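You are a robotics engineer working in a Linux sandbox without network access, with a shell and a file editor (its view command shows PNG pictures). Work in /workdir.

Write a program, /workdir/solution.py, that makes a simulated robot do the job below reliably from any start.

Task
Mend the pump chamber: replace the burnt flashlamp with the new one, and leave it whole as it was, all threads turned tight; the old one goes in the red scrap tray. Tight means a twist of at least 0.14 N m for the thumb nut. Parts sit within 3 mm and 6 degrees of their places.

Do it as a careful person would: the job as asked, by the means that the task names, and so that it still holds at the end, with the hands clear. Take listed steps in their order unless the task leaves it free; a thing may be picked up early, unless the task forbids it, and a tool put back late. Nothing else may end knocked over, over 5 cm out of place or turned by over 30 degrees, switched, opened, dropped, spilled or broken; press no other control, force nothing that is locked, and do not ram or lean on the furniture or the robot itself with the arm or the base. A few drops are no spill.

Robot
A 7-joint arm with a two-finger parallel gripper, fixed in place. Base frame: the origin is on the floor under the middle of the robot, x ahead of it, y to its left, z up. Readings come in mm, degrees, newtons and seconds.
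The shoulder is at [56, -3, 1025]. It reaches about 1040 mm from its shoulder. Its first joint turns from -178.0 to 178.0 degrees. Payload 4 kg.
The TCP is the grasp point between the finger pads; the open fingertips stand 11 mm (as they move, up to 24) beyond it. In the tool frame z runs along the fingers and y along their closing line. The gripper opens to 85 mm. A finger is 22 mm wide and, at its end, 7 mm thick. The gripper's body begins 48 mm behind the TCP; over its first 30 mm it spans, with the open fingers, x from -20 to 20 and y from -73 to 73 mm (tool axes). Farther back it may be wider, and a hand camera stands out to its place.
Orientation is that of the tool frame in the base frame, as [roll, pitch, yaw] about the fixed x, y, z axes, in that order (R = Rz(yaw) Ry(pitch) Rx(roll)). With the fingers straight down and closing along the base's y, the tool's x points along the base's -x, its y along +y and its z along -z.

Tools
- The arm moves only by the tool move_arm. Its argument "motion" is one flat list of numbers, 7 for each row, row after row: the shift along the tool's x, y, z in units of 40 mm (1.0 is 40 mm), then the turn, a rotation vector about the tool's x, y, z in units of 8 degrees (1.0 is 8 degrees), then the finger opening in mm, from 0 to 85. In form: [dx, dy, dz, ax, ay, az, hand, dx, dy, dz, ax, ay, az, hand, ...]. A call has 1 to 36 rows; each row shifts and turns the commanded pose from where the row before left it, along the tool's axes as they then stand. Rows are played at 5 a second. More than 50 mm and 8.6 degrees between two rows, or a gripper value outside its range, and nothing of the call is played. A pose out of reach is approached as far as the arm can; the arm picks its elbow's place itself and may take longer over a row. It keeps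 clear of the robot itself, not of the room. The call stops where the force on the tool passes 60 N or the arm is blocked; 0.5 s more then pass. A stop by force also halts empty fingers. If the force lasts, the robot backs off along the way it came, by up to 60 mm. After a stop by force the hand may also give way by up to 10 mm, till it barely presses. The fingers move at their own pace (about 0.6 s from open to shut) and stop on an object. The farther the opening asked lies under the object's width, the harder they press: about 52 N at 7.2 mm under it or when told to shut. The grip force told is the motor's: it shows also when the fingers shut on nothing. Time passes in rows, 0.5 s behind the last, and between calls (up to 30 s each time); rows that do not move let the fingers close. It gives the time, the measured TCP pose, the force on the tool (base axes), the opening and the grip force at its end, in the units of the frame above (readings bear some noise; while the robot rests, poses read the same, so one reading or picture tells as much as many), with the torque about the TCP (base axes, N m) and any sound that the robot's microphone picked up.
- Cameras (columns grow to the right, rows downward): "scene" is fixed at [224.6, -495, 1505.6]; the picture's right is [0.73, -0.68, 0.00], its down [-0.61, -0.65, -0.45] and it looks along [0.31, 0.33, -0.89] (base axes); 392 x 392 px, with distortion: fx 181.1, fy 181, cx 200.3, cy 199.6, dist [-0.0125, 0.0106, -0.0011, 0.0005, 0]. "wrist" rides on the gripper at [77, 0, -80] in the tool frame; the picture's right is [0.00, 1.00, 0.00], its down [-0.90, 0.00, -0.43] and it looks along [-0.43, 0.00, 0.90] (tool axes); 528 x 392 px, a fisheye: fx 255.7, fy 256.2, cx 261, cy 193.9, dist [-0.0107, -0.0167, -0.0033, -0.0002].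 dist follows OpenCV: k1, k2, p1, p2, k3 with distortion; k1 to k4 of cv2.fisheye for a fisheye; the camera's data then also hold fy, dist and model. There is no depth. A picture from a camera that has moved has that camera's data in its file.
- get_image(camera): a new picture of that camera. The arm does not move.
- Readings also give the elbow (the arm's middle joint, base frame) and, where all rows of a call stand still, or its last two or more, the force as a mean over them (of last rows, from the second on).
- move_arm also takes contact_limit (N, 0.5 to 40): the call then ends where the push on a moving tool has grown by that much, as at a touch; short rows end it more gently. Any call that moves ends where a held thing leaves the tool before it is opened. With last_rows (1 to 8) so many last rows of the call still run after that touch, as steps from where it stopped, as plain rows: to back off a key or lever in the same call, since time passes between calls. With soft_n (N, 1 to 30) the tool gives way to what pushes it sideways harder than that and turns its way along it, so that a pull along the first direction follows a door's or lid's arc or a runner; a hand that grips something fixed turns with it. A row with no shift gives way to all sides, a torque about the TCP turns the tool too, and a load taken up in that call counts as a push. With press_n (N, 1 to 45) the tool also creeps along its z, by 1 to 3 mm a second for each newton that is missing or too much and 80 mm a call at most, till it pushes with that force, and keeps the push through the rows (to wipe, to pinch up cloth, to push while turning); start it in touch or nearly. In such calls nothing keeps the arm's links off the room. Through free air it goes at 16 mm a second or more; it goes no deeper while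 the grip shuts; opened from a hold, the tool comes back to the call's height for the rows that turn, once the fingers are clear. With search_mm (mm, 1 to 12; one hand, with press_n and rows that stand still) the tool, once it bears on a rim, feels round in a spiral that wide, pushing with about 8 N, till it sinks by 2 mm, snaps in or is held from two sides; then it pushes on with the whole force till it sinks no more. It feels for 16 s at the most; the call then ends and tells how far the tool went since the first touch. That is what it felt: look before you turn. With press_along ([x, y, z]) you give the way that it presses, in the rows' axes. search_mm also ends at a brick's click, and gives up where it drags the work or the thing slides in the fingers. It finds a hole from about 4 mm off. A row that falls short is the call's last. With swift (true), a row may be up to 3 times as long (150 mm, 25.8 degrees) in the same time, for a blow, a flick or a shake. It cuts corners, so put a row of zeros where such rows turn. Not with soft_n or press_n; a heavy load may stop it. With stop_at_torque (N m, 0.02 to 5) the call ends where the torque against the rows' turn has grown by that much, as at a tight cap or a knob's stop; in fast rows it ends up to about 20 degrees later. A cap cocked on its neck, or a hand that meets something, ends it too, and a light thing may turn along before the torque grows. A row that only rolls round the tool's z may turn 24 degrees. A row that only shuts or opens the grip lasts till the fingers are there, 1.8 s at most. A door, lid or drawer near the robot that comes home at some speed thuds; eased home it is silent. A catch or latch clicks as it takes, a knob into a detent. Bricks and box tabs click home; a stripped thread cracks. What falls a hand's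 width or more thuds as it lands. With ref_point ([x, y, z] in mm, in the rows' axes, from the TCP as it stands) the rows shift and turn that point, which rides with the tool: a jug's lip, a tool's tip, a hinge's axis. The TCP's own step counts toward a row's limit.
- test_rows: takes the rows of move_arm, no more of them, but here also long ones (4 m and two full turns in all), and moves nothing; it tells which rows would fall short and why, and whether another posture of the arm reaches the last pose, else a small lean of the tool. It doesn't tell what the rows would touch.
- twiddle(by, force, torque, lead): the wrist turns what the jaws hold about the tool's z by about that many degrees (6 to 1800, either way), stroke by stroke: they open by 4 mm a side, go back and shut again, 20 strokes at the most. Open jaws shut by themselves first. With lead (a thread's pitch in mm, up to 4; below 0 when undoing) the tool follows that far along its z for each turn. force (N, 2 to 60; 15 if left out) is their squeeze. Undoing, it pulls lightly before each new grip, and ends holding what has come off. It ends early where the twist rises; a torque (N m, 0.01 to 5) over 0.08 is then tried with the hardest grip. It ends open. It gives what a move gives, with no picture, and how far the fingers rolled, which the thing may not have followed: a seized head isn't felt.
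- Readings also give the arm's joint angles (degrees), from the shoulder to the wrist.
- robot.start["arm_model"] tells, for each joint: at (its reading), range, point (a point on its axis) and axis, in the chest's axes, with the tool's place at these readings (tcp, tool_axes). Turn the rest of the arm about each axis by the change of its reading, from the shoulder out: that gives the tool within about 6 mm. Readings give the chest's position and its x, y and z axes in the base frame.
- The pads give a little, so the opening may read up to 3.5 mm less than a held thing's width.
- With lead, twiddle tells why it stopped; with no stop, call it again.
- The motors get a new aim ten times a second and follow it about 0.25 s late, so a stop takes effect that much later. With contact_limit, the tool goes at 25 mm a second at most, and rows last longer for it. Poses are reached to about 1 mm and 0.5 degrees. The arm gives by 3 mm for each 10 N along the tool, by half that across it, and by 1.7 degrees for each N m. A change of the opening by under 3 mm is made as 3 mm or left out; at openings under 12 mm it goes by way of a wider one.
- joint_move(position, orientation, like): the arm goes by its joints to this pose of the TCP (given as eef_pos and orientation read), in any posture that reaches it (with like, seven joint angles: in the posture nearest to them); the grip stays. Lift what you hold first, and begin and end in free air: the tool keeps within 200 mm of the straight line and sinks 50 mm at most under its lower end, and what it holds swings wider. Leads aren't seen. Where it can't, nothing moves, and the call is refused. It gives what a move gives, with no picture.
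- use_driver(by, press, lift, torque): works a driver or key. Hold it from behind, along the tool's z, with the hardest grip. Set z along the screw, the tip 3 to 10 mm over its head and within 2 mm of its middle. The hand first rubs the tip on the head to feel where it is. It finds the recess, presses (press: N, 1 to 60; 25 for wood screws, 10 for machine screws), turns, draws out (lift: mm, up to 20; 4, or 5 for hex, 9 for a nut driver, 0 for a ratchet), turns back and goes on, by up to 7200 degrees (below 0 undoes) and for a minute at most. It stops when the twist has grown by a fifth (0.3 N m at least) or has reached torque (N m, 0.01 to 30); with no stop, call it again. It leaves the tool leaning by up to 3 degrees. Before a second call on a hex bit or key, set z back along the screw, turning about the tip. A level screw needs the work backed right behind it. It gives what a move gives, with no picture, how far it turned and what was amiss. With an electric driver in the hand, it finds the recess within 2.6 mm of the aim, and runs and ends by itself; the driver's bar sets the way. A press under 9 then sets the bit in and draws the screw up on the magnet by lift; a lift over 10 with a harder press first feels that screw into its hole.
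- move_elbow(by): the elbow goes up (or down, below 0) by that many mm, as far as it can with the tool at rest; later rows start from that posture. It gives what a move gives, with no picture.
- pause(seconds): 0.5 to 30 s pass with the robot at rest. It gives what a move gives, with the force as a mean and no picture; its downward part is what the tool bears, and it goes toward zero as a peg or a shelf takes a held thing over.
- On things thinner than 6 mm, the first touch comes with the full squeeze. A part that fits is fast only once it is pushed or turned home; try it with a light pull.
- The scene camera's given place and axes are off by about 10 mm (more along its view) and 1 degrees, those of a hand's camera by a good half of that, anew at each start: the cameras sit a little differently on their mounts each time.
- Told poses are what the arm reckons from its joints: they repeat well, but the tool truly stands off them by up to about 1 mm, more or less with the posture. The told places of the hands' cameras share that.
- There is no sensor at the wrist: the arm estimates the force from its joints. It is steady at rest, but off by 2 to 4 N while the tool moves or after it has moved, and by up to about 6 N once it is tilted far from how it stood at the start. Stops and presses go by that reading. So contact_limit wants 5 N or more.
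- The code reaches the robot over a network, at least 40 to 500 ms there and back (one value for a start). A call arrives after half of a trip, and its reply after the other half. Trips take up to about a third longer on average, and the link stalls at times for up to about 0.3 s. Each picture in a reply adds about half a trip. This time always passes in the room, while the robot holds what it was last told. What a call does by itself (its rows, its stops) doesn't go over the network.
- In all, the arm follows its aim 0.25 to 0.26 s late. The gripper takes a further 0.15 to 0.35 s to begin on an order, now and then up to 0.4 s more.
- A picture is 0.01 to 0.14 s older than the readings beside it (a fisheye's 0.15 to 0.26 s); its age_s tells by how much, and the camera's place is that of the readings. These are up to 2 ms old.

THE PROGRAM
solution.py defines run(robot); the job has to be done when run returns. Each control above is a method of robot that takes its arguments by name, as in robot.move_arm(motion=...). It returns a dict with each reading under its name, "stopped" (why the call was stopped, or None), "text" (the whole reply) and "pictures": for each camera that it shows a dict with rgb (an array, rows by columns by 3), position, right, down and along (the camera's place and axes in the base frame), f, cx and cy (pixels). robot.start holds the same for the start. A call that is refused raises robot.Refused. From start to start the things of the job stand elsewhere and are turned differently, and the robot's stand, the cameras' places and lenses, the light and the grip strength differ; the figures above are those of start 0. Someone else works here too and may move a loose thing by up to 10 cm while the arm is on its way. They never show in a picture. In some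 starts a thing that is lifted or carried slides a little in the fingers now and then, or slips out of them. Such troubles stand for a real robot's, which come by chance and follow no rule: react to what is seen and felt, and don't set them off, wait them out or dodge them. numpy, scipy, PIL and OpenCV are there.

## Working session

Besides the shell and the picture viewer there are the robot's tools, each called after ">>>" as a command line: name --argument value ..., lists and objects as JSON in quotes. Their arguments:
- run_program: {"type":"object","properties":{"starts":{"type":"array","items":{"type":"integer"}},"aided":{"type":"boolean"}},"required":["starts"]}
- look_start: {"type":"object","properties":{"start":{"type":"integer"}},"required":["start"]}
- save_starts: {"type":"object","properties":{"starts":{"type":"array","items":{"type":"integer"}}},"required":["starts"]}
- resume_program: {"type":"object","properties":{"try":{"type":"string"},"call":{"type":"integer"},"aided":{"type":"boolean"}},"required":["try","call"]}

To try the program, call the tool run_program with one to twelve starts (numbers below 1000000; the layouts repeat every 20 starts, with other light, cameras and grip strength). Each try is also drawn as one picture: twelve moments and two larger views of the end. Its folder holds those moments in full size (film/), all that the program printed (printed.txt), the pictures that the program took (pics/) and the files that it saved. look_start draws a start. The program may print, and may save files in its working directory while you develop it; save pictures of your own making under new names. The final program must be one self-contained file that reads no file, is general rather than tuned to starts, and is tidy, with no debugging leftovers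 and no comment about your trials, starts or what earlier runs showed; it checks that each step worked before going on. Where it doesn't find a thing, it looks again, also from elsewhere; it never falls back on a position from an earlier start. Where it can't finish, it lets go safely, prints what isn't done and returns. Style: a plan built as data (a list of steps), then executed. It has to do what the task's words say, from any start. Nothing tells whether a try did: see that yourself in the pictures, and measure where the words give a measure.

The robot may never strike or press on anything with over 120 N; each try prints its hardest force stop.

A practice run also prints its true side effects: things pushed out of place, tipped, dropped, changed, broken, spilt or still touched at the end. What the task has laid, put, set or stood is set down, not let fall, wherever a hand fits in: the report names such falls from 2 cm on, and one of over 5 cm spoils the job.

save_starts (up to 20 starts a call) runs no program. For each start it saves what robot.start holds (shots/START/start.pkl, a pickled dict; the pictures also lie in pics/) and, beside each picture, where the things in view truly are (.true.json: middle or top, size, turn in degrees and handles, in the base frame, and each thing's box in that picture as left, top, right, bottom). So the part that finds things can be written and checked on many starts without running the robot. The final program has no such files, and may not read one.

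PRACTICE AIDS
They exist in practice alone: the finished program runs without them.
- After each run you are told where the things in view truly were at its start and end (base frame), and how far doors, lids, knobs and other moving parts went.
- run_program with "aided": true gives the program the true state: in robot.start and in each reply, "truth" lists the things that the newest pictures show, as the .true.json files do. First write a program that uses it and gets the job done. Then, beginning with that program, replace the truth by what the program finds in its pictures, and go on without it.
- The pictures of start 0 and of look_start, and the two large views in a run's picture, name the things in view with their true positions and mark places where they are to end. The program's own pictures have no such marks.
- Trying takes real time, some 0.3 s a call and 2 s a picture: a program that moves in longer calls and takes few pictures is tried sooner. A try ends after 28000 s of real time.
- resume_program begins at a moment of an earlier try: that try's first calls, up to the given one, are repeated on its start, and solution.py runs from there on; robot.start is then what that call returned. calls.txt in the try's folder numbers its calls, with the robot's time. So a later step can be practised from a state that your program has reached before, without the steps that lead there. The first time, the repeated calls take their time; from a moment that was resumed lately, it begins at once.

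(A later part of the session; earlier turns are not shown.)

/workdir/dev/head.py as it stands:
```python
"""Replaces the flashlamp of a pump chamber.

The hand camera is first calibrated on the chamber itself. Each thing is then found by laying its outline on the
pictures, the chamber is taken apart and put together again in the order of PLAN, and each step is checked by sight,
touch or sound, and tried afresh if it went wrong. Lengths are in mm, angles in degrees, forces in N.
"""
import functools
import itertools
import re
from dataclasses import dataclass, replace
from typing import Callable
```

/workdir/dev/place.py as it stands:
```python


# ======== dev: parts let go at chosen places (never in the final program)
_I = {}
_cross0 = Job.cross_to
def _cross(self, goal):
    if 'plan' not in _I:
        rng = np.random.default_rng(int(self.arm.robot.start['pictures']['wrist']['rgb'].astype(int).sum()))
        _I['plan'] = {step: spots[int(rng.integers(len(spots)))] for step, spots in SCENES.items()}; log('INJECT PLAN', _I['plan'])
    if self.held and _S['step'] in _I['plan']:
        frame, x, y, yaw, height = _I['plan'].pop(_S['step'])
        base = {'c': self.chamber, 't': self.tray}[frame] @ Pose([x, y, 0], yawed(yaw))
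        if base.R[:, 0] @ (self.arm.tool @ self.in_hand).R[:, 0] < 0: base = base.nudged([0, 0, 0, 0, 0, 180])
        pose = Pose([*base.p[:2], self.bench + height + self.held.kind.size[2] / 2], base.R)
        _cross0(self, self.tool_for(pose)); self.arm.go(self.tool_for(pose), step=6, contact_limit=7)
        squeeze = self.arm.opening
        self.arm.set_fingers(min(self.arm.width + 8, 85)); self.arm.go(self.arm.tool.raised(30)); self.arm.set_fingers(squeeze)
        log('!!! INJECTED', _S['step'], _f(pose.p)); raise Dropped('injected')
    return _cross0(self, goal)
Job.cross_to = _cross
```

```bash
cd /workdir && wc -l dev/head.py dev/eye.py dev/job.py && cat dev/build.sh && sed -n 1,420p dev/job.py
```

```text
   12 dev/head.py
  431 dev/eye.py
 1269 dev/job.py
 1712 total
#!/bin/bash
# build.sh [dev | inject DROPS SALT]
cd /workdir/dev
cat head.py eye.py job.py > ../solution.py
cp ../solution.py sol.py
[ -n "$1" ] && cat probe.py >> ../solution.py
[ "$1" = inject ] && { echo "DROPS, SALT = $2, $3" >> ../solution.py; cat inject.py >> ../solution.py; }
[ "$1" = place ] && { echo "SCENES = $2" >> ../solution.py; cat place.py >> ../solution.py; }
python -m py_compile ../solution.py && wc -l ../solution.py; rm -rf ../__pycache__


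# ---------------------------------------------------------------------------------------------------- the things


@dataclass(frozen=True, eq=False)
class Grasp:
    """A way to hold a part."""

    pose: Pose              # the tool, in the part's axes
    width: float            # the part's width between the fingers
    opening: float          # the fingers' opening to go round it
    squeeze: float          # the opening asked to hold it
    depth: float            # how far the hand has to back off to be clear of it
    plain: bool = False     # the grasp from above by which the part is taken out and put in
    risk: float = 0         # how much less sure it is than a deep, square grasp with wide fingers


@dataclass(frozen=True, eq=False)
class Kind:
    """A sort of thing. Its axes lie in its middle: x along it, z up. The fingers close along its y."""

    size: tuple
    solids: list
    colour: Callable        # how much a colour is its own
    grip: float = 0         # the TCP's height over its middle
    opening: float = 0
    squeeze: float = 0
    entry: float = 0        # how far over its seat it is clear of the chamber
    gate: float = 0         # how far over its seat the fit becomes close
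    seated: float = 2.8     # up to how far over its seat it may first bear and still be in it
    carry: float = 0        # how far over the bench it is kept while it is carried, beyond the usual gap
    waist: float = 0        # how far along its z it is held when it has fallen over
    fallen: list = None     # its solids when it has fallen over, if it needs others then
    hollow: Solid = None    # a space within them that gives the fingers no hold
    round_about: int = None  # the axis about which it is round

    def sigma(self, *values):
        """How far a pose may be off along and about each axis; turns that change nothing are left out."""
        sigma = np.array(values, float)
        if self.round_about is not None:
            sigma[3 + self.round_about] = 0
        return sigma

    def level_sigma(self, pose, shift, angle):
        """The same for a thing that can only have slid and turned on what bears it."""
        upward = pose.R[2] ** 2
        return self.sigma(*(shift + (0.3 - shift) * upward), *(angle * upward.round(2)))

    def alike(self, pose, other):
        """Whether the thing looks about the same in two poses."""
        along, _, up = (pose.R * other.R).sum(0)
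        return np.linalg.norm(pose.p - other.p) < 8 and up > 0.95 and (self.round_about == 2 or abs(along) > 0.97)

    def laid_flat(self, pose, level):
        """A pose tipped onto the nearest face and set on a level."""
        axes = pose.squared_to(UP).R
        return Pose([*pose.p[:2], level + np.abs(axes[2]) @ self.size / 2], axes)

    def plain_grasp(self, angle=0, along=0):
        return Grasp(Pose([along, 0, self.grip], yawed(angle) @ DOWN), self.size[1], self.opening, self.squeeze,
                     self.size[2] / 2 + 36 - self.grip, plain=True, risk=abs(along) / 40)


def lamp_kind(glass, caps, colour, masks=()):
    solids = [rod(10, -55, 55, glass, 0), rod(12, -77, -55, caps, 0), rod(12, 55, 77, caps, 0), *masks]
    return Kind((154, 12, 12), solids, colour,
                grip=20, opening=28, squeeze=6, entry=18, gate=6, seated=2, carry=20, round_about=0)


LABEL = box(85, 28, (24.2, 24.3), YELLOW)
NUT = Kind((22, 22, 21), [rod(20.6, -2.3, 10.2, GOLD), rod(12.4, -10.5, -2.3, GOLD), rod(6.2, 10.3, 10.4, DARK),
                          rod(6.2, -10.7, -10.6, DARK)], any_of(GOLD.mask, glare),
           grip=16.5, opening=36, squeeze=10, entry=18, gate=16, waist=3, round_about=2)
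COVER = Kind((216, 57, 48), [box(216, 56.8, (23.9, 24), BLUE), LABEL], any_of(BLUE.mask, YELLOW.mask),
             grip=18, opening=72, squeeze=45, entry=72, gate=23,
             fallen=[box(216, 56.8, 48, BLUE), LABEL], hollow=box(180, 50, (-25, 21)))
HOOD = Kind((96, 40, 40), channel(95.1, 38.8, 39.1, 3.3, 2.1, GOLD), any_of(GOLD.mask, glare),
            grip=23, opening=52, squeeze=30, entry=42, gate=6)
CLIP = Kind((18, 32, 28), channel(17.2, 31.4, 27.6, 4.3, 11.5, COPPER), any_of(COPPER.mask, glare),
            grip=21, opening=44, squeeze=20, entry=20, gate=12, seated=4)
NEW_LAMP = lamp_kind(GLASS, STEEL, glassy, [rod(20, -80, -70, axis=0), rod(20, 70, 80, axis=0)])   # its ends show badly
OLD_LAMP = lamp_kind(SOOT, SOOT, sooty)
TRAY = Kind((200, 90, 22), [box(199, 89, 22, RED)], RED.mask)
LAMPS = (NEW_LAMP, OLD_LAMP)

# The chamber's axes lie in the middle of its shut cover: x along it, y toward the robot.
PARTS = {
    "left nut": (NUT, (99, 0, 34.5)),
    "right nut": (NUT, (-99, 0, 34.5)),
    "cover": (COVER, (0, 0, 0)),
    "hood": (HOOD, (0, 0, -4)),
    "left clip": (CLIP, (65, 0, 4)),
    "right clip": (CLIP, (-65, 0, 4)),
    "burnt lamp": (OLD_LAMP, (0, 0, 0)),
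    "new lamp": (NEW_LAMP, (0, 0, 0)),
}
SHUT_CHAMBER = COVER.solids + [rod(22, 24, 45, centre=(x, 0)) for x in (-99, 99)]

# What stands in the way, as x, y, length, width and top: in the axes of the chamber, of the tray and of the new lamp.
FIXTURES = [
    (0, 0, 227, 68, -24), (0, 0, 278, 50, -39), (0, -44, 76, 20, -32), (0, 0, 110, 24, -9),     # base, feet, pipes, bed
    (68.5, 0, 28, 24, 5), (-68.5, 0, 28, 24, 5), (99, 0, 7, 7, 47), (-99, 0, 7, 7, 47),         # holders, studs
    (-180, -110, 16, 16, 56), (-20, -165, 180, 160, 2), (-250, -350, 900, 400, 56),             # post, glasses, optics
]
TRAY_WALLS = [(0, 0, 200, 90, -7), (97, 0, 6, 90, 11), (-97, 0, 6, 90, 11), (0, 42, 200, 6, 11), (0, -42, 200, 6, 11)]
LAMP_REST = [(0, 0, 172, 52, -19), (70, 0, 28, 26, 4), (-70, 0, 28, 26, 4)]
BENCH_LEVEL = -49.5                     # the bench top, in the chamber's axes
BENCH = ((-470, 125), (-100, 186))      # the stretch of it on which parts may be turned over
STORE = ((-470, 125), (-10, 186))       # the stretch of it on which parts are set aside
TRAY_FLOOR, REST_HEIGHT = 4, 19.5       # how far over the bench a lamp lies in the tray and on its rest
THREAD_LENGTH, THREAD_PITCH, NUT_TORQUE = 6, 1, 0.3
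TRAVEL_HEIGHT = 112                     # over the bench, for the lowest point of the empty hand
TRAVEL_GAP = 10                         # between hand or load and what they pass over
LANES = (60, 85, 110)                   # how far in front of the chamber a load may be taken past it
SEEN = 0.42                             # the share of an outline that proves a thing to be there

LOOKOUTS = [(440, -20), (470, 50), (400, -280), (400, 240), (600, -20), (280, -20)]     # to seek the chamber from

# Places over the chamber from which the camera is calibrated: position, roll from the chamber's x, lean.
CALIBRATION_VIEWS = [
    ((0, 70, 150), 90, (0, 20, 0)), ((0, 20, 140), 45, (0, 0, 0)), ((30, 0, 105), 0, (0, 0, 0)),
    ((0, 40, 105), 90, (0, 0, 0)), ((-30, 0, 105), 180, (0, 0, 0)), ((-20, 0, 100), 90, (25, 10, 0)),
    ((20, 0, 100), 90, (-25, 10, 0)), ((0, 70, 85), 90, (0, 35, 0)),
]
WORKING_VIEWS = [((x, 0, 92), 0, (0, 0, 0)) for x in (99, 20, -60)]

# A spiral of shifts at which a part is tried when it bears on something short of its seat.
NUDGES = [yawed(137.5 * k - 47.5) @ [0.4 * np.sqrt(k), 0, 0] for k in (0, *range(20))]


@dataclass(eq=False)
class Part:
    name: str
    kind: Kind
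    seat: Pose = None       # its place in the chamber
    pose: Pose = None       # where it was last seen or set down
    home: Pose = None       # where it belongs when it is not in the chamber, if it has such a place
    lost: bool = False      # it is not at pose, only somewhere near
    handled: bool = False   # it has been in the fingers
    misses: tuple = ()      # the tool poses in which the fingers have failed to take it since it was last held

    @property
    def in_chamber(self):
        return np.linalg.norm((self.pose.p - self.seat.p)[:2]) < 10 and self.pose.tilt < 15

    @property
    def solids(self):
        return self.kind.fallen if self.kind.fallen and self.pose.tilt > 10 else self.kind.solids

    def doubt(self, grasp, pose):
        """How much a grasp of the part in a pose is like those that have failed."""
        steps = [miss.step_to(pose @ grasp.pose) / [8, 8, 8, 15, 15, 15] for miss in self.misses]
        return sum(6 * np.exp(-step @ step) for step in steps)


class Trouble(Exception):
    """A step did not go as meant and has to be tried afresh."""


class Dropped(Trouble):
    """The held part has left the fingers."""


# ------------------------------------------------------------------------------------------------------- the arm

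SHOULDER = np.array([60.0, 0.0, 1025.0])
UPPER_ARM, FOREARM, WRIST_BEHIND_TCP, WRIST_REACH = 420, 314, 310, 720
SURVEY_LEAN = (0, 25, 0)                # points the hand camera straight down


def hand_axes(roll, lean=(0, 0, 0)):
    return yawed(roll) @ DOWN @ turn(lean)


def bearing(position):
    x, y, _ = np.moveaxis(position - SHOULDER, -1, 0)
    return np.degrees(np.arctan2(y, x))


def roll_and_lean(tool, near):
    """A tool pose's roll, counted within half a turn of near, and its lean from straight down."""
    roll = (np.degrees(np.arctan2(-tool.R[0, 1], tool.R[1, 1])) - near + 180) % 360 + near - 180
    return np.r_[roll, Rotation.from_matrix(hand_axes(roll).T @ tool.R).as_rotvec(degrees=True)]


def overreach(tool):
    """How far a tool pose would have to come toward the robot to be within reach."""
    wrist = tool.p - WRIST_BEHIND_TCP * tool.R[:, 2] - SHOULDER
    return np.hypot(wrist[..., 0], wrist[..., 1]) - np.sqrt(np.maximum(WRIST_REACH ** 2 - wrist[..., 2] ** 2, 0))


def within_reach(tool):
    wrist = tool.place([0, 0, -WRIST_BEHIND_TCP])
    return Pose(tool.p - yawed(bearing(wrist))[:, 0] * max(overreach(tool), 0), tool.R)


def comes_easily(tool):
    """Whether the arm comes down to a leaning tool pose with its elbow up and no joint near its end."""
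    wrist = tool.raised(100).p - WRIST_BEHIND_TCP * tool.R[:, 2] - SHOULDER
    span, heading = np.minimum(np.linalg.norm(wrist, axis=-1), WRIST_REACH), bearing(wrist + SHOULDER)
    sag = np.arccos(np.clip((FOREARM ** 2 + span ** 2 - UPPER_ARM ** 2) / (2 * FOREARM * span), -1, 1))
    pitch, toward = np.arcsin(wrist[..., 2] / span) - sag, np.radians(heading)
    forearm = np.stack([np.cos(pitch) * np.cos(toward), np.cos(pitch) * np.sin(toward), np.sin(pitch)], -1)
    roll = (roll_and_lean(tool, 0)[0] - heading) % 360
    return (span > 350) & (overreach(tool.raised(45)) < 0) & (forearm @ tool.R[:, 2] > -0.35) & (abs(roll - 180) < 140)


@functools.lru_cache
def hand_points(opening, sweep=0):
    """Points all over the fingers, knuckles, body, camera and wrist, as they come in along the tool by sweep."""
    half, tip = opening / 2, fingertip(opening - 16)
    pieces = [((-11, 11), (s * (half - 8), s * (half + 9)), (-14, tip), 6) for s in (-1, 1)]
    pieces += [((-20, 20), (-half - 33, half + 33), (-42, -14), 10), ((-24, 24), (-75, 75), (-85, -42), 12),
               ((25, 105), (-28, 28), (-105, -55), 12), ((-46, 46), (-46, 46), (-350, -85), 16)]
    return np.vstack([skin((x, y, (back - sweep * (back < -14), front)), cell) for x, y, (back, front), cell in pieces])


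class Arm:
    def __init__(self, robot):
        self.robot, self.reply = robot, robot.start
        self.opening = 85.0         # the opening asked of the fingers
        self.mount = np.zeros(6)    # how the camera sits off its told place
        self.snaps = 0              # how many clips have been heard to snap

    @property
    def tool(self):
        axes = Rotation.from_euler("xyz", self.reply["orientation"], degrees=True).as_matrix()
        return Pose(self.reply["eef_pos"], axes)

    @property
    def width(self):
        return self.reply["grip_width"]

    @property
    def twisted(self):
        """Whether many turns of the hand have wound the shoulder round toward the end of its range."""
        first, _, third = self.reply["joint angles"][:3]
        return abs(first) > 100 or abs(third) > 115

    def call(self, control, **arguments):
        """Runs one control and gives why it stopped ("" if it ran to its end)."""
        try:
            self.reply = getattr(self.robot, control)(**arguments)
        except self.robot.Refused as refusal:
            raise Trouble(f"the robot refused a move: {refusal}")
        self.snaps += any(line.startswith("heard") and "snap" in line for line in self.reply["text"].splitlines())
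        stopped = self.reply["stopped"] or ""
        if "left the tool" in stopped:
            raise Dropped("it slipped out of the fingers")
        return stopped

    def look(self):
        picture = self.robot.get_image(camera="wrist")["pictures"]["wrist"]
        return Shot(picture, self.mount, self.tool, self.width)

    def play(self, rows, **options):
        """Plays rows of six with the opening asked. Tells whether a contact limit ended them."""
        for first in range(0, len(rows), 36):
            motion = [float(value) for row in rows[first:first + 36] for value in (*row, self.opening)]
            stopped = self.call("move_arm", motion=motion, **options)
            if "as much as was asked" in stopped:
                return True
            if stopped:
                raise Trouble(f"the arm was {stopped}")
        return False

    def swing_to(self, position):
        """Goes by the joints, with the shoulder unwound, to where the camera looks straight down beside a position."""
        heading = float(bearing(np.array(position)))
        axes = Rotation.from_matrix(hand_axes(180 + heading, SURVEY_LEAN)).as_euler("xyz", degrees=True)
        self.call("joint_move", position=position, orientation=axes.tolist(), like=[heading, 0, 0, 70, 0, 80, 0])

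    def line_to(self, goal, step, via=()):
        """The poses along straight moves. A large roll is made upright, and the way that the last joint allows."""
        tool = self.tool
        start = roll_and_lean(tool, 180 + bearing(tool.p) + self.reply["joint angles"][6])
        places, turns = [tool.p, *via, goal.p], [start, roll_and_lean(goal, start[0])]
        if abs(turns[1][0] - start[0]) > 20:
            end = roll_and_lean(goal, 180 + bearing(goal.p))
            turns = [start, start * [1, 0, 0, 0], end * [1, 0, 0, 0], end]
        count = 1 + int(np.ceil(max(run_along(places)[-1] / step, run_along(turns)[-1] / 8, 1)))
        return [Pose(position, hand_axes(angles[0], angles[1:]))
                for position, angles in zip(spread_along(places, count), spread_along(turns, count))]

    def follow(self, poses, **options):
        rows = [a.step_to(b) / [40, 40, 40, 8, 8, 8] for a, b in zip(poses, poses[1:])]
        return self.play(rows + [np.zeros(6)], **options)

    def is_at(self, goal):
        return np.linalg.norm(self.tool.p - goal.p) < 4

    def go(self, goal, step=35.0, **options):
        """Moves straight to a tool pose, by step mm a row. Tells whether a contact limit stopped it short."""
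        for _ in range(3):
            if self.follow(self.line_to(goal, step), **options):
                return True
            if self.is_at(goal):
                return False
            if options and "out of reach" not in self.reply["text"]:
                return True
        raise Trouble("a place is out of reach")

    def line_up(self, goal):
        """Repeats the last bit of a move until the tool stands closely on the goal."""
        for _ in range(3):
            if np.linalg.norm((self.tool.p - goal.p)[:2]) > 0.35:
                self.go(goal)

    def sink(self, depth, force):
        """Goes slowly straight down. Tells whether it touched with that force."""
        row = np.r_[self.tool.R.T @ [0, 0, -2 / 40], 0, 0, 0]
        return self.play([row] * int(np.ceil(depth / 2)) + [np.zeros(6)], contact_limit=force)

    def drag(self, shifts, force):
        """Goes through small level shifts while it bears down with a force."""
        rows = [np.r_[self.tool.R.T @ shift / 40, 0, 0, 0] for shift in shifts]
        self.play([np.zeros(6)] * 3 + rows + [np.zeros(6)], press_n=force)

    def set_fingers(self, opening):
        self.opening = opening
        self.play([np.zeros(6)])


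# --------------------------------------------------------------------------------------------- room on the bench


class Block:
    """An upright box about a pose (or about many places at once), from low to high over the pose's middle."""

    def __init__(self, pose, length, width, low, high=1000.0, shift=0.0):
        self.axes = yawed(pose.yaw)[:2, :2].T
        self.centre = pose.p[..., :2] + shift * self.axes[0]
        self.half = np.array([length, width]) / 2
        self.low, self.high = pose.p[..., 2].min() + low, pose.p[..., 2].max() + high

    def gap(self, other):
        if self.low >= other.high or other.low >= self.high:
            return np.inf
        axes = np.vstack([self.axes, other.axes])
        spans = np.abs(axes @ self.axes.T) @ self.half + np.abs(axes @ other.axes.T) @ other.half
        return (np.abs((self.centre - other.centre) @ axes.T) - spans).max(-1)


class Relief:
    """A map of how high things stand on the bench, each widened by a margin."""

    CELL, CELLS = 2, 900

    def __init__(self, blocks, margin, centre, floor):
        self.corner = centre[:2] - self.CELL * self.CELLS / 2
        self.heights = np.full((self.CELLS, self.CELLS), floor, np.float32)
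        for block in sorted(blocks, key=lambda block: block.high):
            corners = block.centre + ([[1, 1], [1, -1], [-1, -1], [-1, 1]] * (block.half + margin)) @ block.axes
            cv2.fillConvexPoly(self.heights, self.cells(corners), float(max(block.high, floor)))

    def cells(self, points):
        return ((points[..., :2] - self.corner) / self.CELL + 0.5).astype(np.int32)

    def headroom(self, points):
        """How far a set of points (or each of many sets) could sink."""
        cells = self.cells(points).clip(0, self.CELLS - 1)
        return (points[..., 2] - self.heights[cells[..., 1], cells[..., 0]]).min(-1)


class Room:
    """Tells how hemmed in the hand is among blocks that stand on a floor."""

    CRAMPED, BLOCKED = 1.5, 4       # beyond these the hand would come close to something, or touch it

    def __init__(self, blocks, centre, floor):
        self.floor = floor
        self.tight, self.near, self.wide = [Relief(blocks, margin, centre, floor) for margin in (1.5, 5, 14)]

    def crowding(self, tool, opening):
        """A cost for coming in along the tool to a pose (or to each of many places) with the fingers so wide."""
        hand = hand_points(opening, sweep=80) @ tool.R.T
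        hand = tool.p[..., None, :] + hand[hand[:, 2] < max(self.floor + TRAVEL_HEIGHT - tool.p[..., 2].min(), 0)]
        return (3 * np.maximum(0.5 - self.tight.headroom(hand), 0) + 0.08 * np.clip(2 - self.near.headroom(hand), 0, 20)
                + 0.03 * np.clip(4 - self.wide.headroom(hand), 0, 30))


def body_block(kind, pose):
    """The upright box round a thing, however it lies."""
    x, y, _ = pose.R[:, np.abs(pose.R[2]).round(1).argmin()]
    level = Pose(pose.p, yawed(np.degrees(np.arctan2(y, x))))
    length, width, height = np.abs(level.R.T @ pose.R) @ kind.size
    return Block(level, length, width, -height / 2, height / 2)


@functools.lru_cache
def body_points(kind, cell=10):
    return skin([(-extent / 2, extent / 2) for extent in kind.size], cell)


def hand_blocks(kind, pose):
    """The room that the open hand takes round a part: fingertips, knuckles, body and camera."""
    return [Block(pose, 24, kind.opening + 26, kind.grip - 24), Block(pose, 40, kind.opening + 66, kind.grip + 14),
            Block(pose, 48, 150, kind.grip + 42), Block(pose, 80, 56, kind.grip + 55, shift=-65)]


def lamp_block(pose):
    """The room that has to be free to roll a lamp aside."""
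    return Block(pose, 160, 52, -10)


def sight_block(kind, pose):
    """The room that has to be free for the camera to see a part's near end."""
    return Block(pose, 30, kind.size[1], 12 - kind.size[2] / 2, shift=-kind.size[0] / 2 - 10)


def least_gap(blocks, others):
    return functools.reduce(np.minimum, (block.gap(other) for block in blocks for other in others), 100.0)


# ------------------------------------------------------------------------------------ freeing and righting a part


@functools.lru_cache
def walled_points(kind, axis):
```

```bash
cd /workdir && awk '/STEP put_on-leftnut/{f=1} f' runs/029_start403/log.txt | cut -c1-220 | head -90
```

```text
=== STEP put_on-leftnut
    fetch.reach_for.travel.cross_to 866.7 [510.2 -109.9 1036.1] [-179.9 -0.3 -89.9] F [-0 1 -1] w 72.4 0.1  
    fetch.reach_for.travel.cross_to 869.2 [450.8 -319.0 1036.8] [179.9 0.2 -89.9] F [1 0 0] w 72.4 0.1  
    fetch.reach_for.travel.set_fingers 870.5 [450.9 -318.8 1036.8] [179.9 0.2 -89.8] F [1 0 0] w 36.3 0.0  
    fetch.reach_for.travel.go 871.8 [450.8 -318.8 992.5] [179.9 -0.2 -90.4] F [0 2 2] w 36.3 0.0  
  pic 104_put_on-leftnut_put_on-fetch-reach_for
  fit fetch.reach_for.take_stock.fit share 0.85 step [-0.6 -0.1 -0.0 0.0 0.0 0.0] at [480.3 -278.2 911.1] yaw 89.9 
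  pic 105_put_on-leftnut_reach_for-approach-there-confirm
  fit approach.there.confirm.fit share 0.97 step [-0.2 -0.2 -0.0 0.0 0.0 0.0] at [450.7 -319.2 911.1] yaw 90.0 
    fetch.reach_for.approach.go 874.8 [451.2 -319.2 957.2] [179.9 -0.1 -89.9] F [0 1 3] w 36.3 0.1  
  pic 106_put_on-leftnut_reach_for-approach-there-confirm
  fit approach.there.confirm.fit share 0.96 step [-0.0 -0.1 0.0 0.0 0.0 0.0] at [450.8 -319.2 911.1] yaw 90.0 
    fetch.reach_for.approach.go 877.3 [449.9 -319.1 928.1] [-179.7 0.1 -89.8] F [1 1 2] w 36.3 0.1  
  pic 107_put_on-leftnut_fetch-reach_for-approach-confirm
  fit reach_for.approach.confirm.fit share 0.94 step [-0.5 0.4 -0.0 0.0 0.0 0.0] at [450.3 -319.7 911.1] yaw 90.0 
    fetch.reach_for.pick_up.set_fingers 879.0 [449.9 -319.1 928.4] [-179.7 0.1 -89.8] F [1 1 2] w 22.0 42.4  
  pic 108_put_on-leftnut_put_on-fetch-reach_for-pick_up
        truth ('thumb nut', (449.0, -319.0, 911.0), 89.0, 0)
  fit fetch.reach_for.pick_up.fit share 0.51 step [0.1 -0.2 -0.0 0.0 0.0 0.0] at [450.2 -319.6 911.1] yaw 90.2 
    fetch.reach_for.pick_up.go 880.7 [449.7 -318.7 937.9] [-179.7 0.1 -89.8] F [-1 1 -2] w 22.0 43.0  
    put_on.insert.cross_to 888.2 [510.1 -10.5 1036.4] [179.7 0.2 -89.9] F [-1 1 1] w 21.6 41.8  
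  pic 109_put_on-leftnut_put_on-insert-check_load
        truth ('thumb nut', (508.0, -18.0, 1006.0), 74.0, 7)
  fit put_on.insert.check_load.fit share 0.17 step [-1.2 0.0 -10.2 -0.0 -2.0 0.0] at [510.1 -12.2 1008.9] yaw 90.1 
    put_on.insert.go 890.4 [509.6 -10.5 1031.9] [-179.6 0.4 -89.9] F [0 2 0] w 21.6 42.5 stopped in row 5: the force on the tool changed by as much as was asked; the commanded pos 
    put_on.insert.go 891.7 [509.8 -10.6 1038.0] [-179.6 0.3 -89.9] F [-1 0 -0] w 21.6 42.5  
  pic 110_put_on-leftnut_put_on-insert-check_load
        truth ('thumb nut', (509.0, -18.0, 1007.0), 74.0, 7)
  fit put_on.insert.check_load.fit share 0.00 step [-0.1 0.0 -0.3 0.0 -0.0 -0.0] at [510.1 -11.2 1020.4] yaw 90.1 
    put_on.insert.go 893.8 [510.2 -10.5 1032.1] [179.9 0.2 -89.9] F [1 0 2] w 21.6 41.9 stopped in row 5: the force on the tool changed by as much as was asked; the commanded pos 
    put_on.insert.go 895.2 [510.5 -10.4 1038.0] [-180.0 0.2 -89.9] F [-0 -0 -1] w 21.6 42.3  
  pic 111_put_on-leftnut_put_on-insert-check_load
        truth ('thumb nut', (509.0, -17.0, 1007.0), 74.0, 7)
  fit put_on.insert.check_load.fit share 0.19 step [-1.4 0.0 -10.1 -0.0 -1.7 0.0] at [510.7 -12.2 1010.5] yaw 90.1 
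    put_on.insert.go 897.2 [509.9 -10.4 1032.0] [179.9 0.2 -89.9] F [-0 1 0] w 21.6 42.1 stopped in row 5: the force on the tool changed by as much as was asked; the commanded pos 
    put_on.insert.go 898.5 [510.5 -10.3 1037.9] [-180.0 0.2 -89.9] F [1 2 -1] w 21.6 42.0  
  pic 112_put_on-leftnut_put_on-insert-check_load
  fit put_on.insert.check_load.fit share 0.01 step [-0.2 -0.0 -1.0 -0.0 -0.0 -0.0] at [510.7 -10.9 1019.6] yaw 90.1 
    put_on.insert.go 900.5 [509.8 -10.3 1031.9] [179.9 0.1 -89.9] F [-1 0 2] w 21.6 42.3 stopped in row 5: the force on the tool changed by as much as was asked; the commanded pos 
    put_on.insert.go 901.8 [509.9 -10.4 1038.0] [-180.0 0.2 -89.9] F [-1 1 -1] w 21.6 42.6  
  pic 113_put_on-leftnut_put_on-insert-check_load
        truth ('thumb nut', (508.0, -17.0, 1007.0), 74.0, 7)
  fit put_on.insert.check_load.fit share 0.18 step [-1.3 0.0 -10.0 -0.0 -1.7 0.0] at [510.1 -12.2 1010.7] yaw 90.1 
    put_on.insert.go 903.9 [510.1 -10.1 1031.9] [179.9 0.2 -89.9] F [-0 2 2] w 21.6 42.3 stopped in row 5: the force on the tool changed by as much as was asked; the commanded pos 
    put_on.insert.go 905.2 [510.4 -9.8 1038.0] [-180.0 0.2 -89.9] F [-0 0 -1] w 21.6 42.7  
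  pic 114_put_on-leftnut_put_on-insert-check_load
  fit put_on.insert.check_load.fit share 0.22 step [-1.5 0.0 -10.0 -0.0 -1.5 0.0] at [510.6 -11.7 1010.7] yaw 90.1 
    put_on.insert.go 907.2 [510.0 -10.1 1032.0] [179.9 0.1 -89.9] F [0 2 2] w 21.6 42.2 stopped in row 5: the force on the tool changed by as much as was asked; the commanded pos 
    put_on.insert.go 908.5 [510.1 -9.8 1037.9] [-180.0 0.2 -89.9] F [1 3 0] w 21.6 41.6  
  pic 115_put_on-leftnut_put_on-insert-check_load
  fit put_on.insert.check_load.fit share 0.17 step [-1.4 0.0 -10.1 -0.0 -1.8 0.0] at [510.3 -11.6 1010.5] yaw 90.1 
    put_on.insert.go 910.6 [510.8 -10.1 1031.9] [179.9 0.2 -89.9] F [-0 1 2] w 21.6 42.0 stopped in row 5: the force on the tool changed by as much as was asked; the commanded pos 
    put_on.insert.go 911.9 [511.2 -10.0 1037.8] [-180.0 0.2 -89.9] F [-1 1 -0] w 21.6 42.4  
  pic 116_put_on-leftnut_put_on-insert-check_load
        truth ('thumb nut', (510.0, -17.0, 1007.0), 74.0, 7)
  fit put_on.insert.check_load.fit share 0.17 step [-1.4 0.0 -10.0 -0.0 -1.6 0.0] at [511.4 -11.8 1010.5] yaw 90.1 
    put_on.insert.go 914.0 [509.6 -10.2 1031.8] [179.9 0.2 -89.9] F [-1 2 0] w 21.6 42.2 stopped in row 5: the force on the tool changed by as much as was asked; the commanded pos 
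    put_on.insert.go 915.4 [509.8 -10.2 1037.9] [-180.0 0.2 -89.9] F [-0 0 0] w 21.6 42.4  
  pic 117_put_on-leftnut_put_on-insert-check_load
  fit put_on.insert.check_load.fit share 0.20 step [-1.4 0.0 -9.7 -0.0 -1.5 -0.0] at [510.0 -12.1 1010.9] yaw 90.1 
    put_on.insert.go 917.5 [510.7 -10.6 1031.9] [179.9 0.2 -89.9] F [-1 0 0] w 21.6 42.1 stopped in row 5: the force on the tool changed by as much as was asked; the commanded pos 
    put_on.insert.go 918.8 [510.9 -10.4 1037.9] [-180.0 0.2 -89.9] F [-1 1 0] w 21.6 41.7  
  pic 118_put_on-leftnut_put_on-insert-check_load
  fit put_on.insert.check_load.fit share 0.22 step [-1.5 0.0 -9.7 -0.0 -1.4 0.0] at [511.1 -12.4 1010.9] yaw 90.1 
    put_on.insert.go 920.9 [510.4 -10.3 1031.9] [-180.0 0.1 -90.0] F [-1 0 3] w 21.6 42.1 stopped in row 5: the force on the tool changed by as much as was asked; the commanded pos 
    put_on.insert.go 922.2 [510.7 -10.6 1037.7] [-179.9 0.1 -90.0] F [-0 0 0] w 21.6 42.4  
  pic 119_put_on-leftnut_put_on-insert-check_load
  fit put_on.insert.check_load.fit share 0.18 step [-1.5 0.0 -9.8 -0.0 -1.6 0.0] at [510.9 -12.6 1010.6] yaw 90.0 
    put_on.insert.go 924.3 [510.0 -10.6 1032.0] [-179.6 0.1 -89.9] F [-1 1 2] w 21.6 42.4 stopped in row 5: the force on the tool changed by as much as was asked; the commanded pos 
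    put_on.insert.go 925.6 [509.9 -10.6 1037.1] [-179.6 0.1 -89.9] F [-1 2 -1] w 21.6 42.3  
  pic 120_put_on-leftnut_put_on-insert-check_load
  fit put_on.insert.check_load.fit share 0.21 step [-1.3 0.0 -9.3 -0.0 -1.3 -0.0] at [510.3 -12.4 1010.5] yaw 90.1 
    put_on.insert.go 927.8 [511.7 -10.1 1031.7] [-179.9 -0.1 -90.0] F [0 1 2] w 21.6 42.7 stopped in row 5: the force on the tool changed by as much as was asked; the commanded pos 
    put_on.insert.go 929.1 [511.4 -10.4 1037.8] [-179.8 -0.1 -90.0] F [1 0 -2] w 21.6 41.8  
  pic 121_put_on-leftnut_put_on-insert-check_load
  fit put_on.insert.check_load.fit share 0.18 step [-1.3 0.0 -9.7 -0.0 -1.8 0.0] at [511.7 -12.3 1010.8] yaw 90.0 
    put_on.insert.go 931.2 [510.6 -9.2 1031.8] [-179.7 -0.1 -90.0] F [1 0 1] w 21.6 42.0 stopped in row 5: the force on the tool changed by as much as was asked; the commanded pos 
    put_on.insert.go 932.5 [510.5 -9.3 1037.1] [-179.7 -0.2 -90.0] F [-1 2 0] w 21.6 42.2  
  pic 122_put_on-leftnut_put_on-insert-check_load
        truth ('thumb nut', (509.0, -16.0, 1007.0), 74.0, 7)
  fit put_on.insert.check_load.fit share 0.21 step [-1.4 0.0 -9.9 -0.0 -1.6 0.0] at [510.8 -11.4 1009.8] yaw 90.0 
    put_on.insert.go 934.8 [510.2 -11.2 1031.7] [-179.9 0.3 -90.0] F [-1 2 0] w 21.6 42.7 stopped in row 5: the force on the tool changed by as much as was asked; the commanded pos 
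    put_on.insert.go 936.1 [510.3 -11.2 1037.6] [-179.9 0.3 -90.0] F [-0 1 -0] w 21.6 42.1  
  pic 123_put_on-leftnut_put_on-insert-check_load
  fit put_on.insert.check_load.fit share 0.22 step [-1.5 -0.0 -9.8 -0.0 -1.3 0.0] at [510.6 -13.1 1010.5] yaw 90.0 
    put_on.insert.go 938.2 [511.0 -10.3 1031.8] [-179.9 0.4 -90.0] F [-0 -0 1] w 21.6 42.3 stopped in row 5: the force on the tool changed by as much as was asked; the commanded pos 
    put_on.insert.go 939.5 [511.2 -10.2 1037.5] [-179.9 0.3 -90.0] F [-1 1 1] w 21.6 41.9  
  pic 124_put_on-leftnut_put_on-insert-check_load
  fit put_on.insert.check_load.fit share 0.18 step [-1.3 0.0 -9.9 -0.0 -1.8 0.0] at [511.4 -11.9 1010.3] yaw 90.0 
    put_on.insert.go 941.6 [509.9 -9.7 1031.5] [-179.5 0.3 -90.0] F [1 1 2] w 21.6 42.0 stopped in row 5: the force on the tool changed by as much as was asked; the commanded pos 
```

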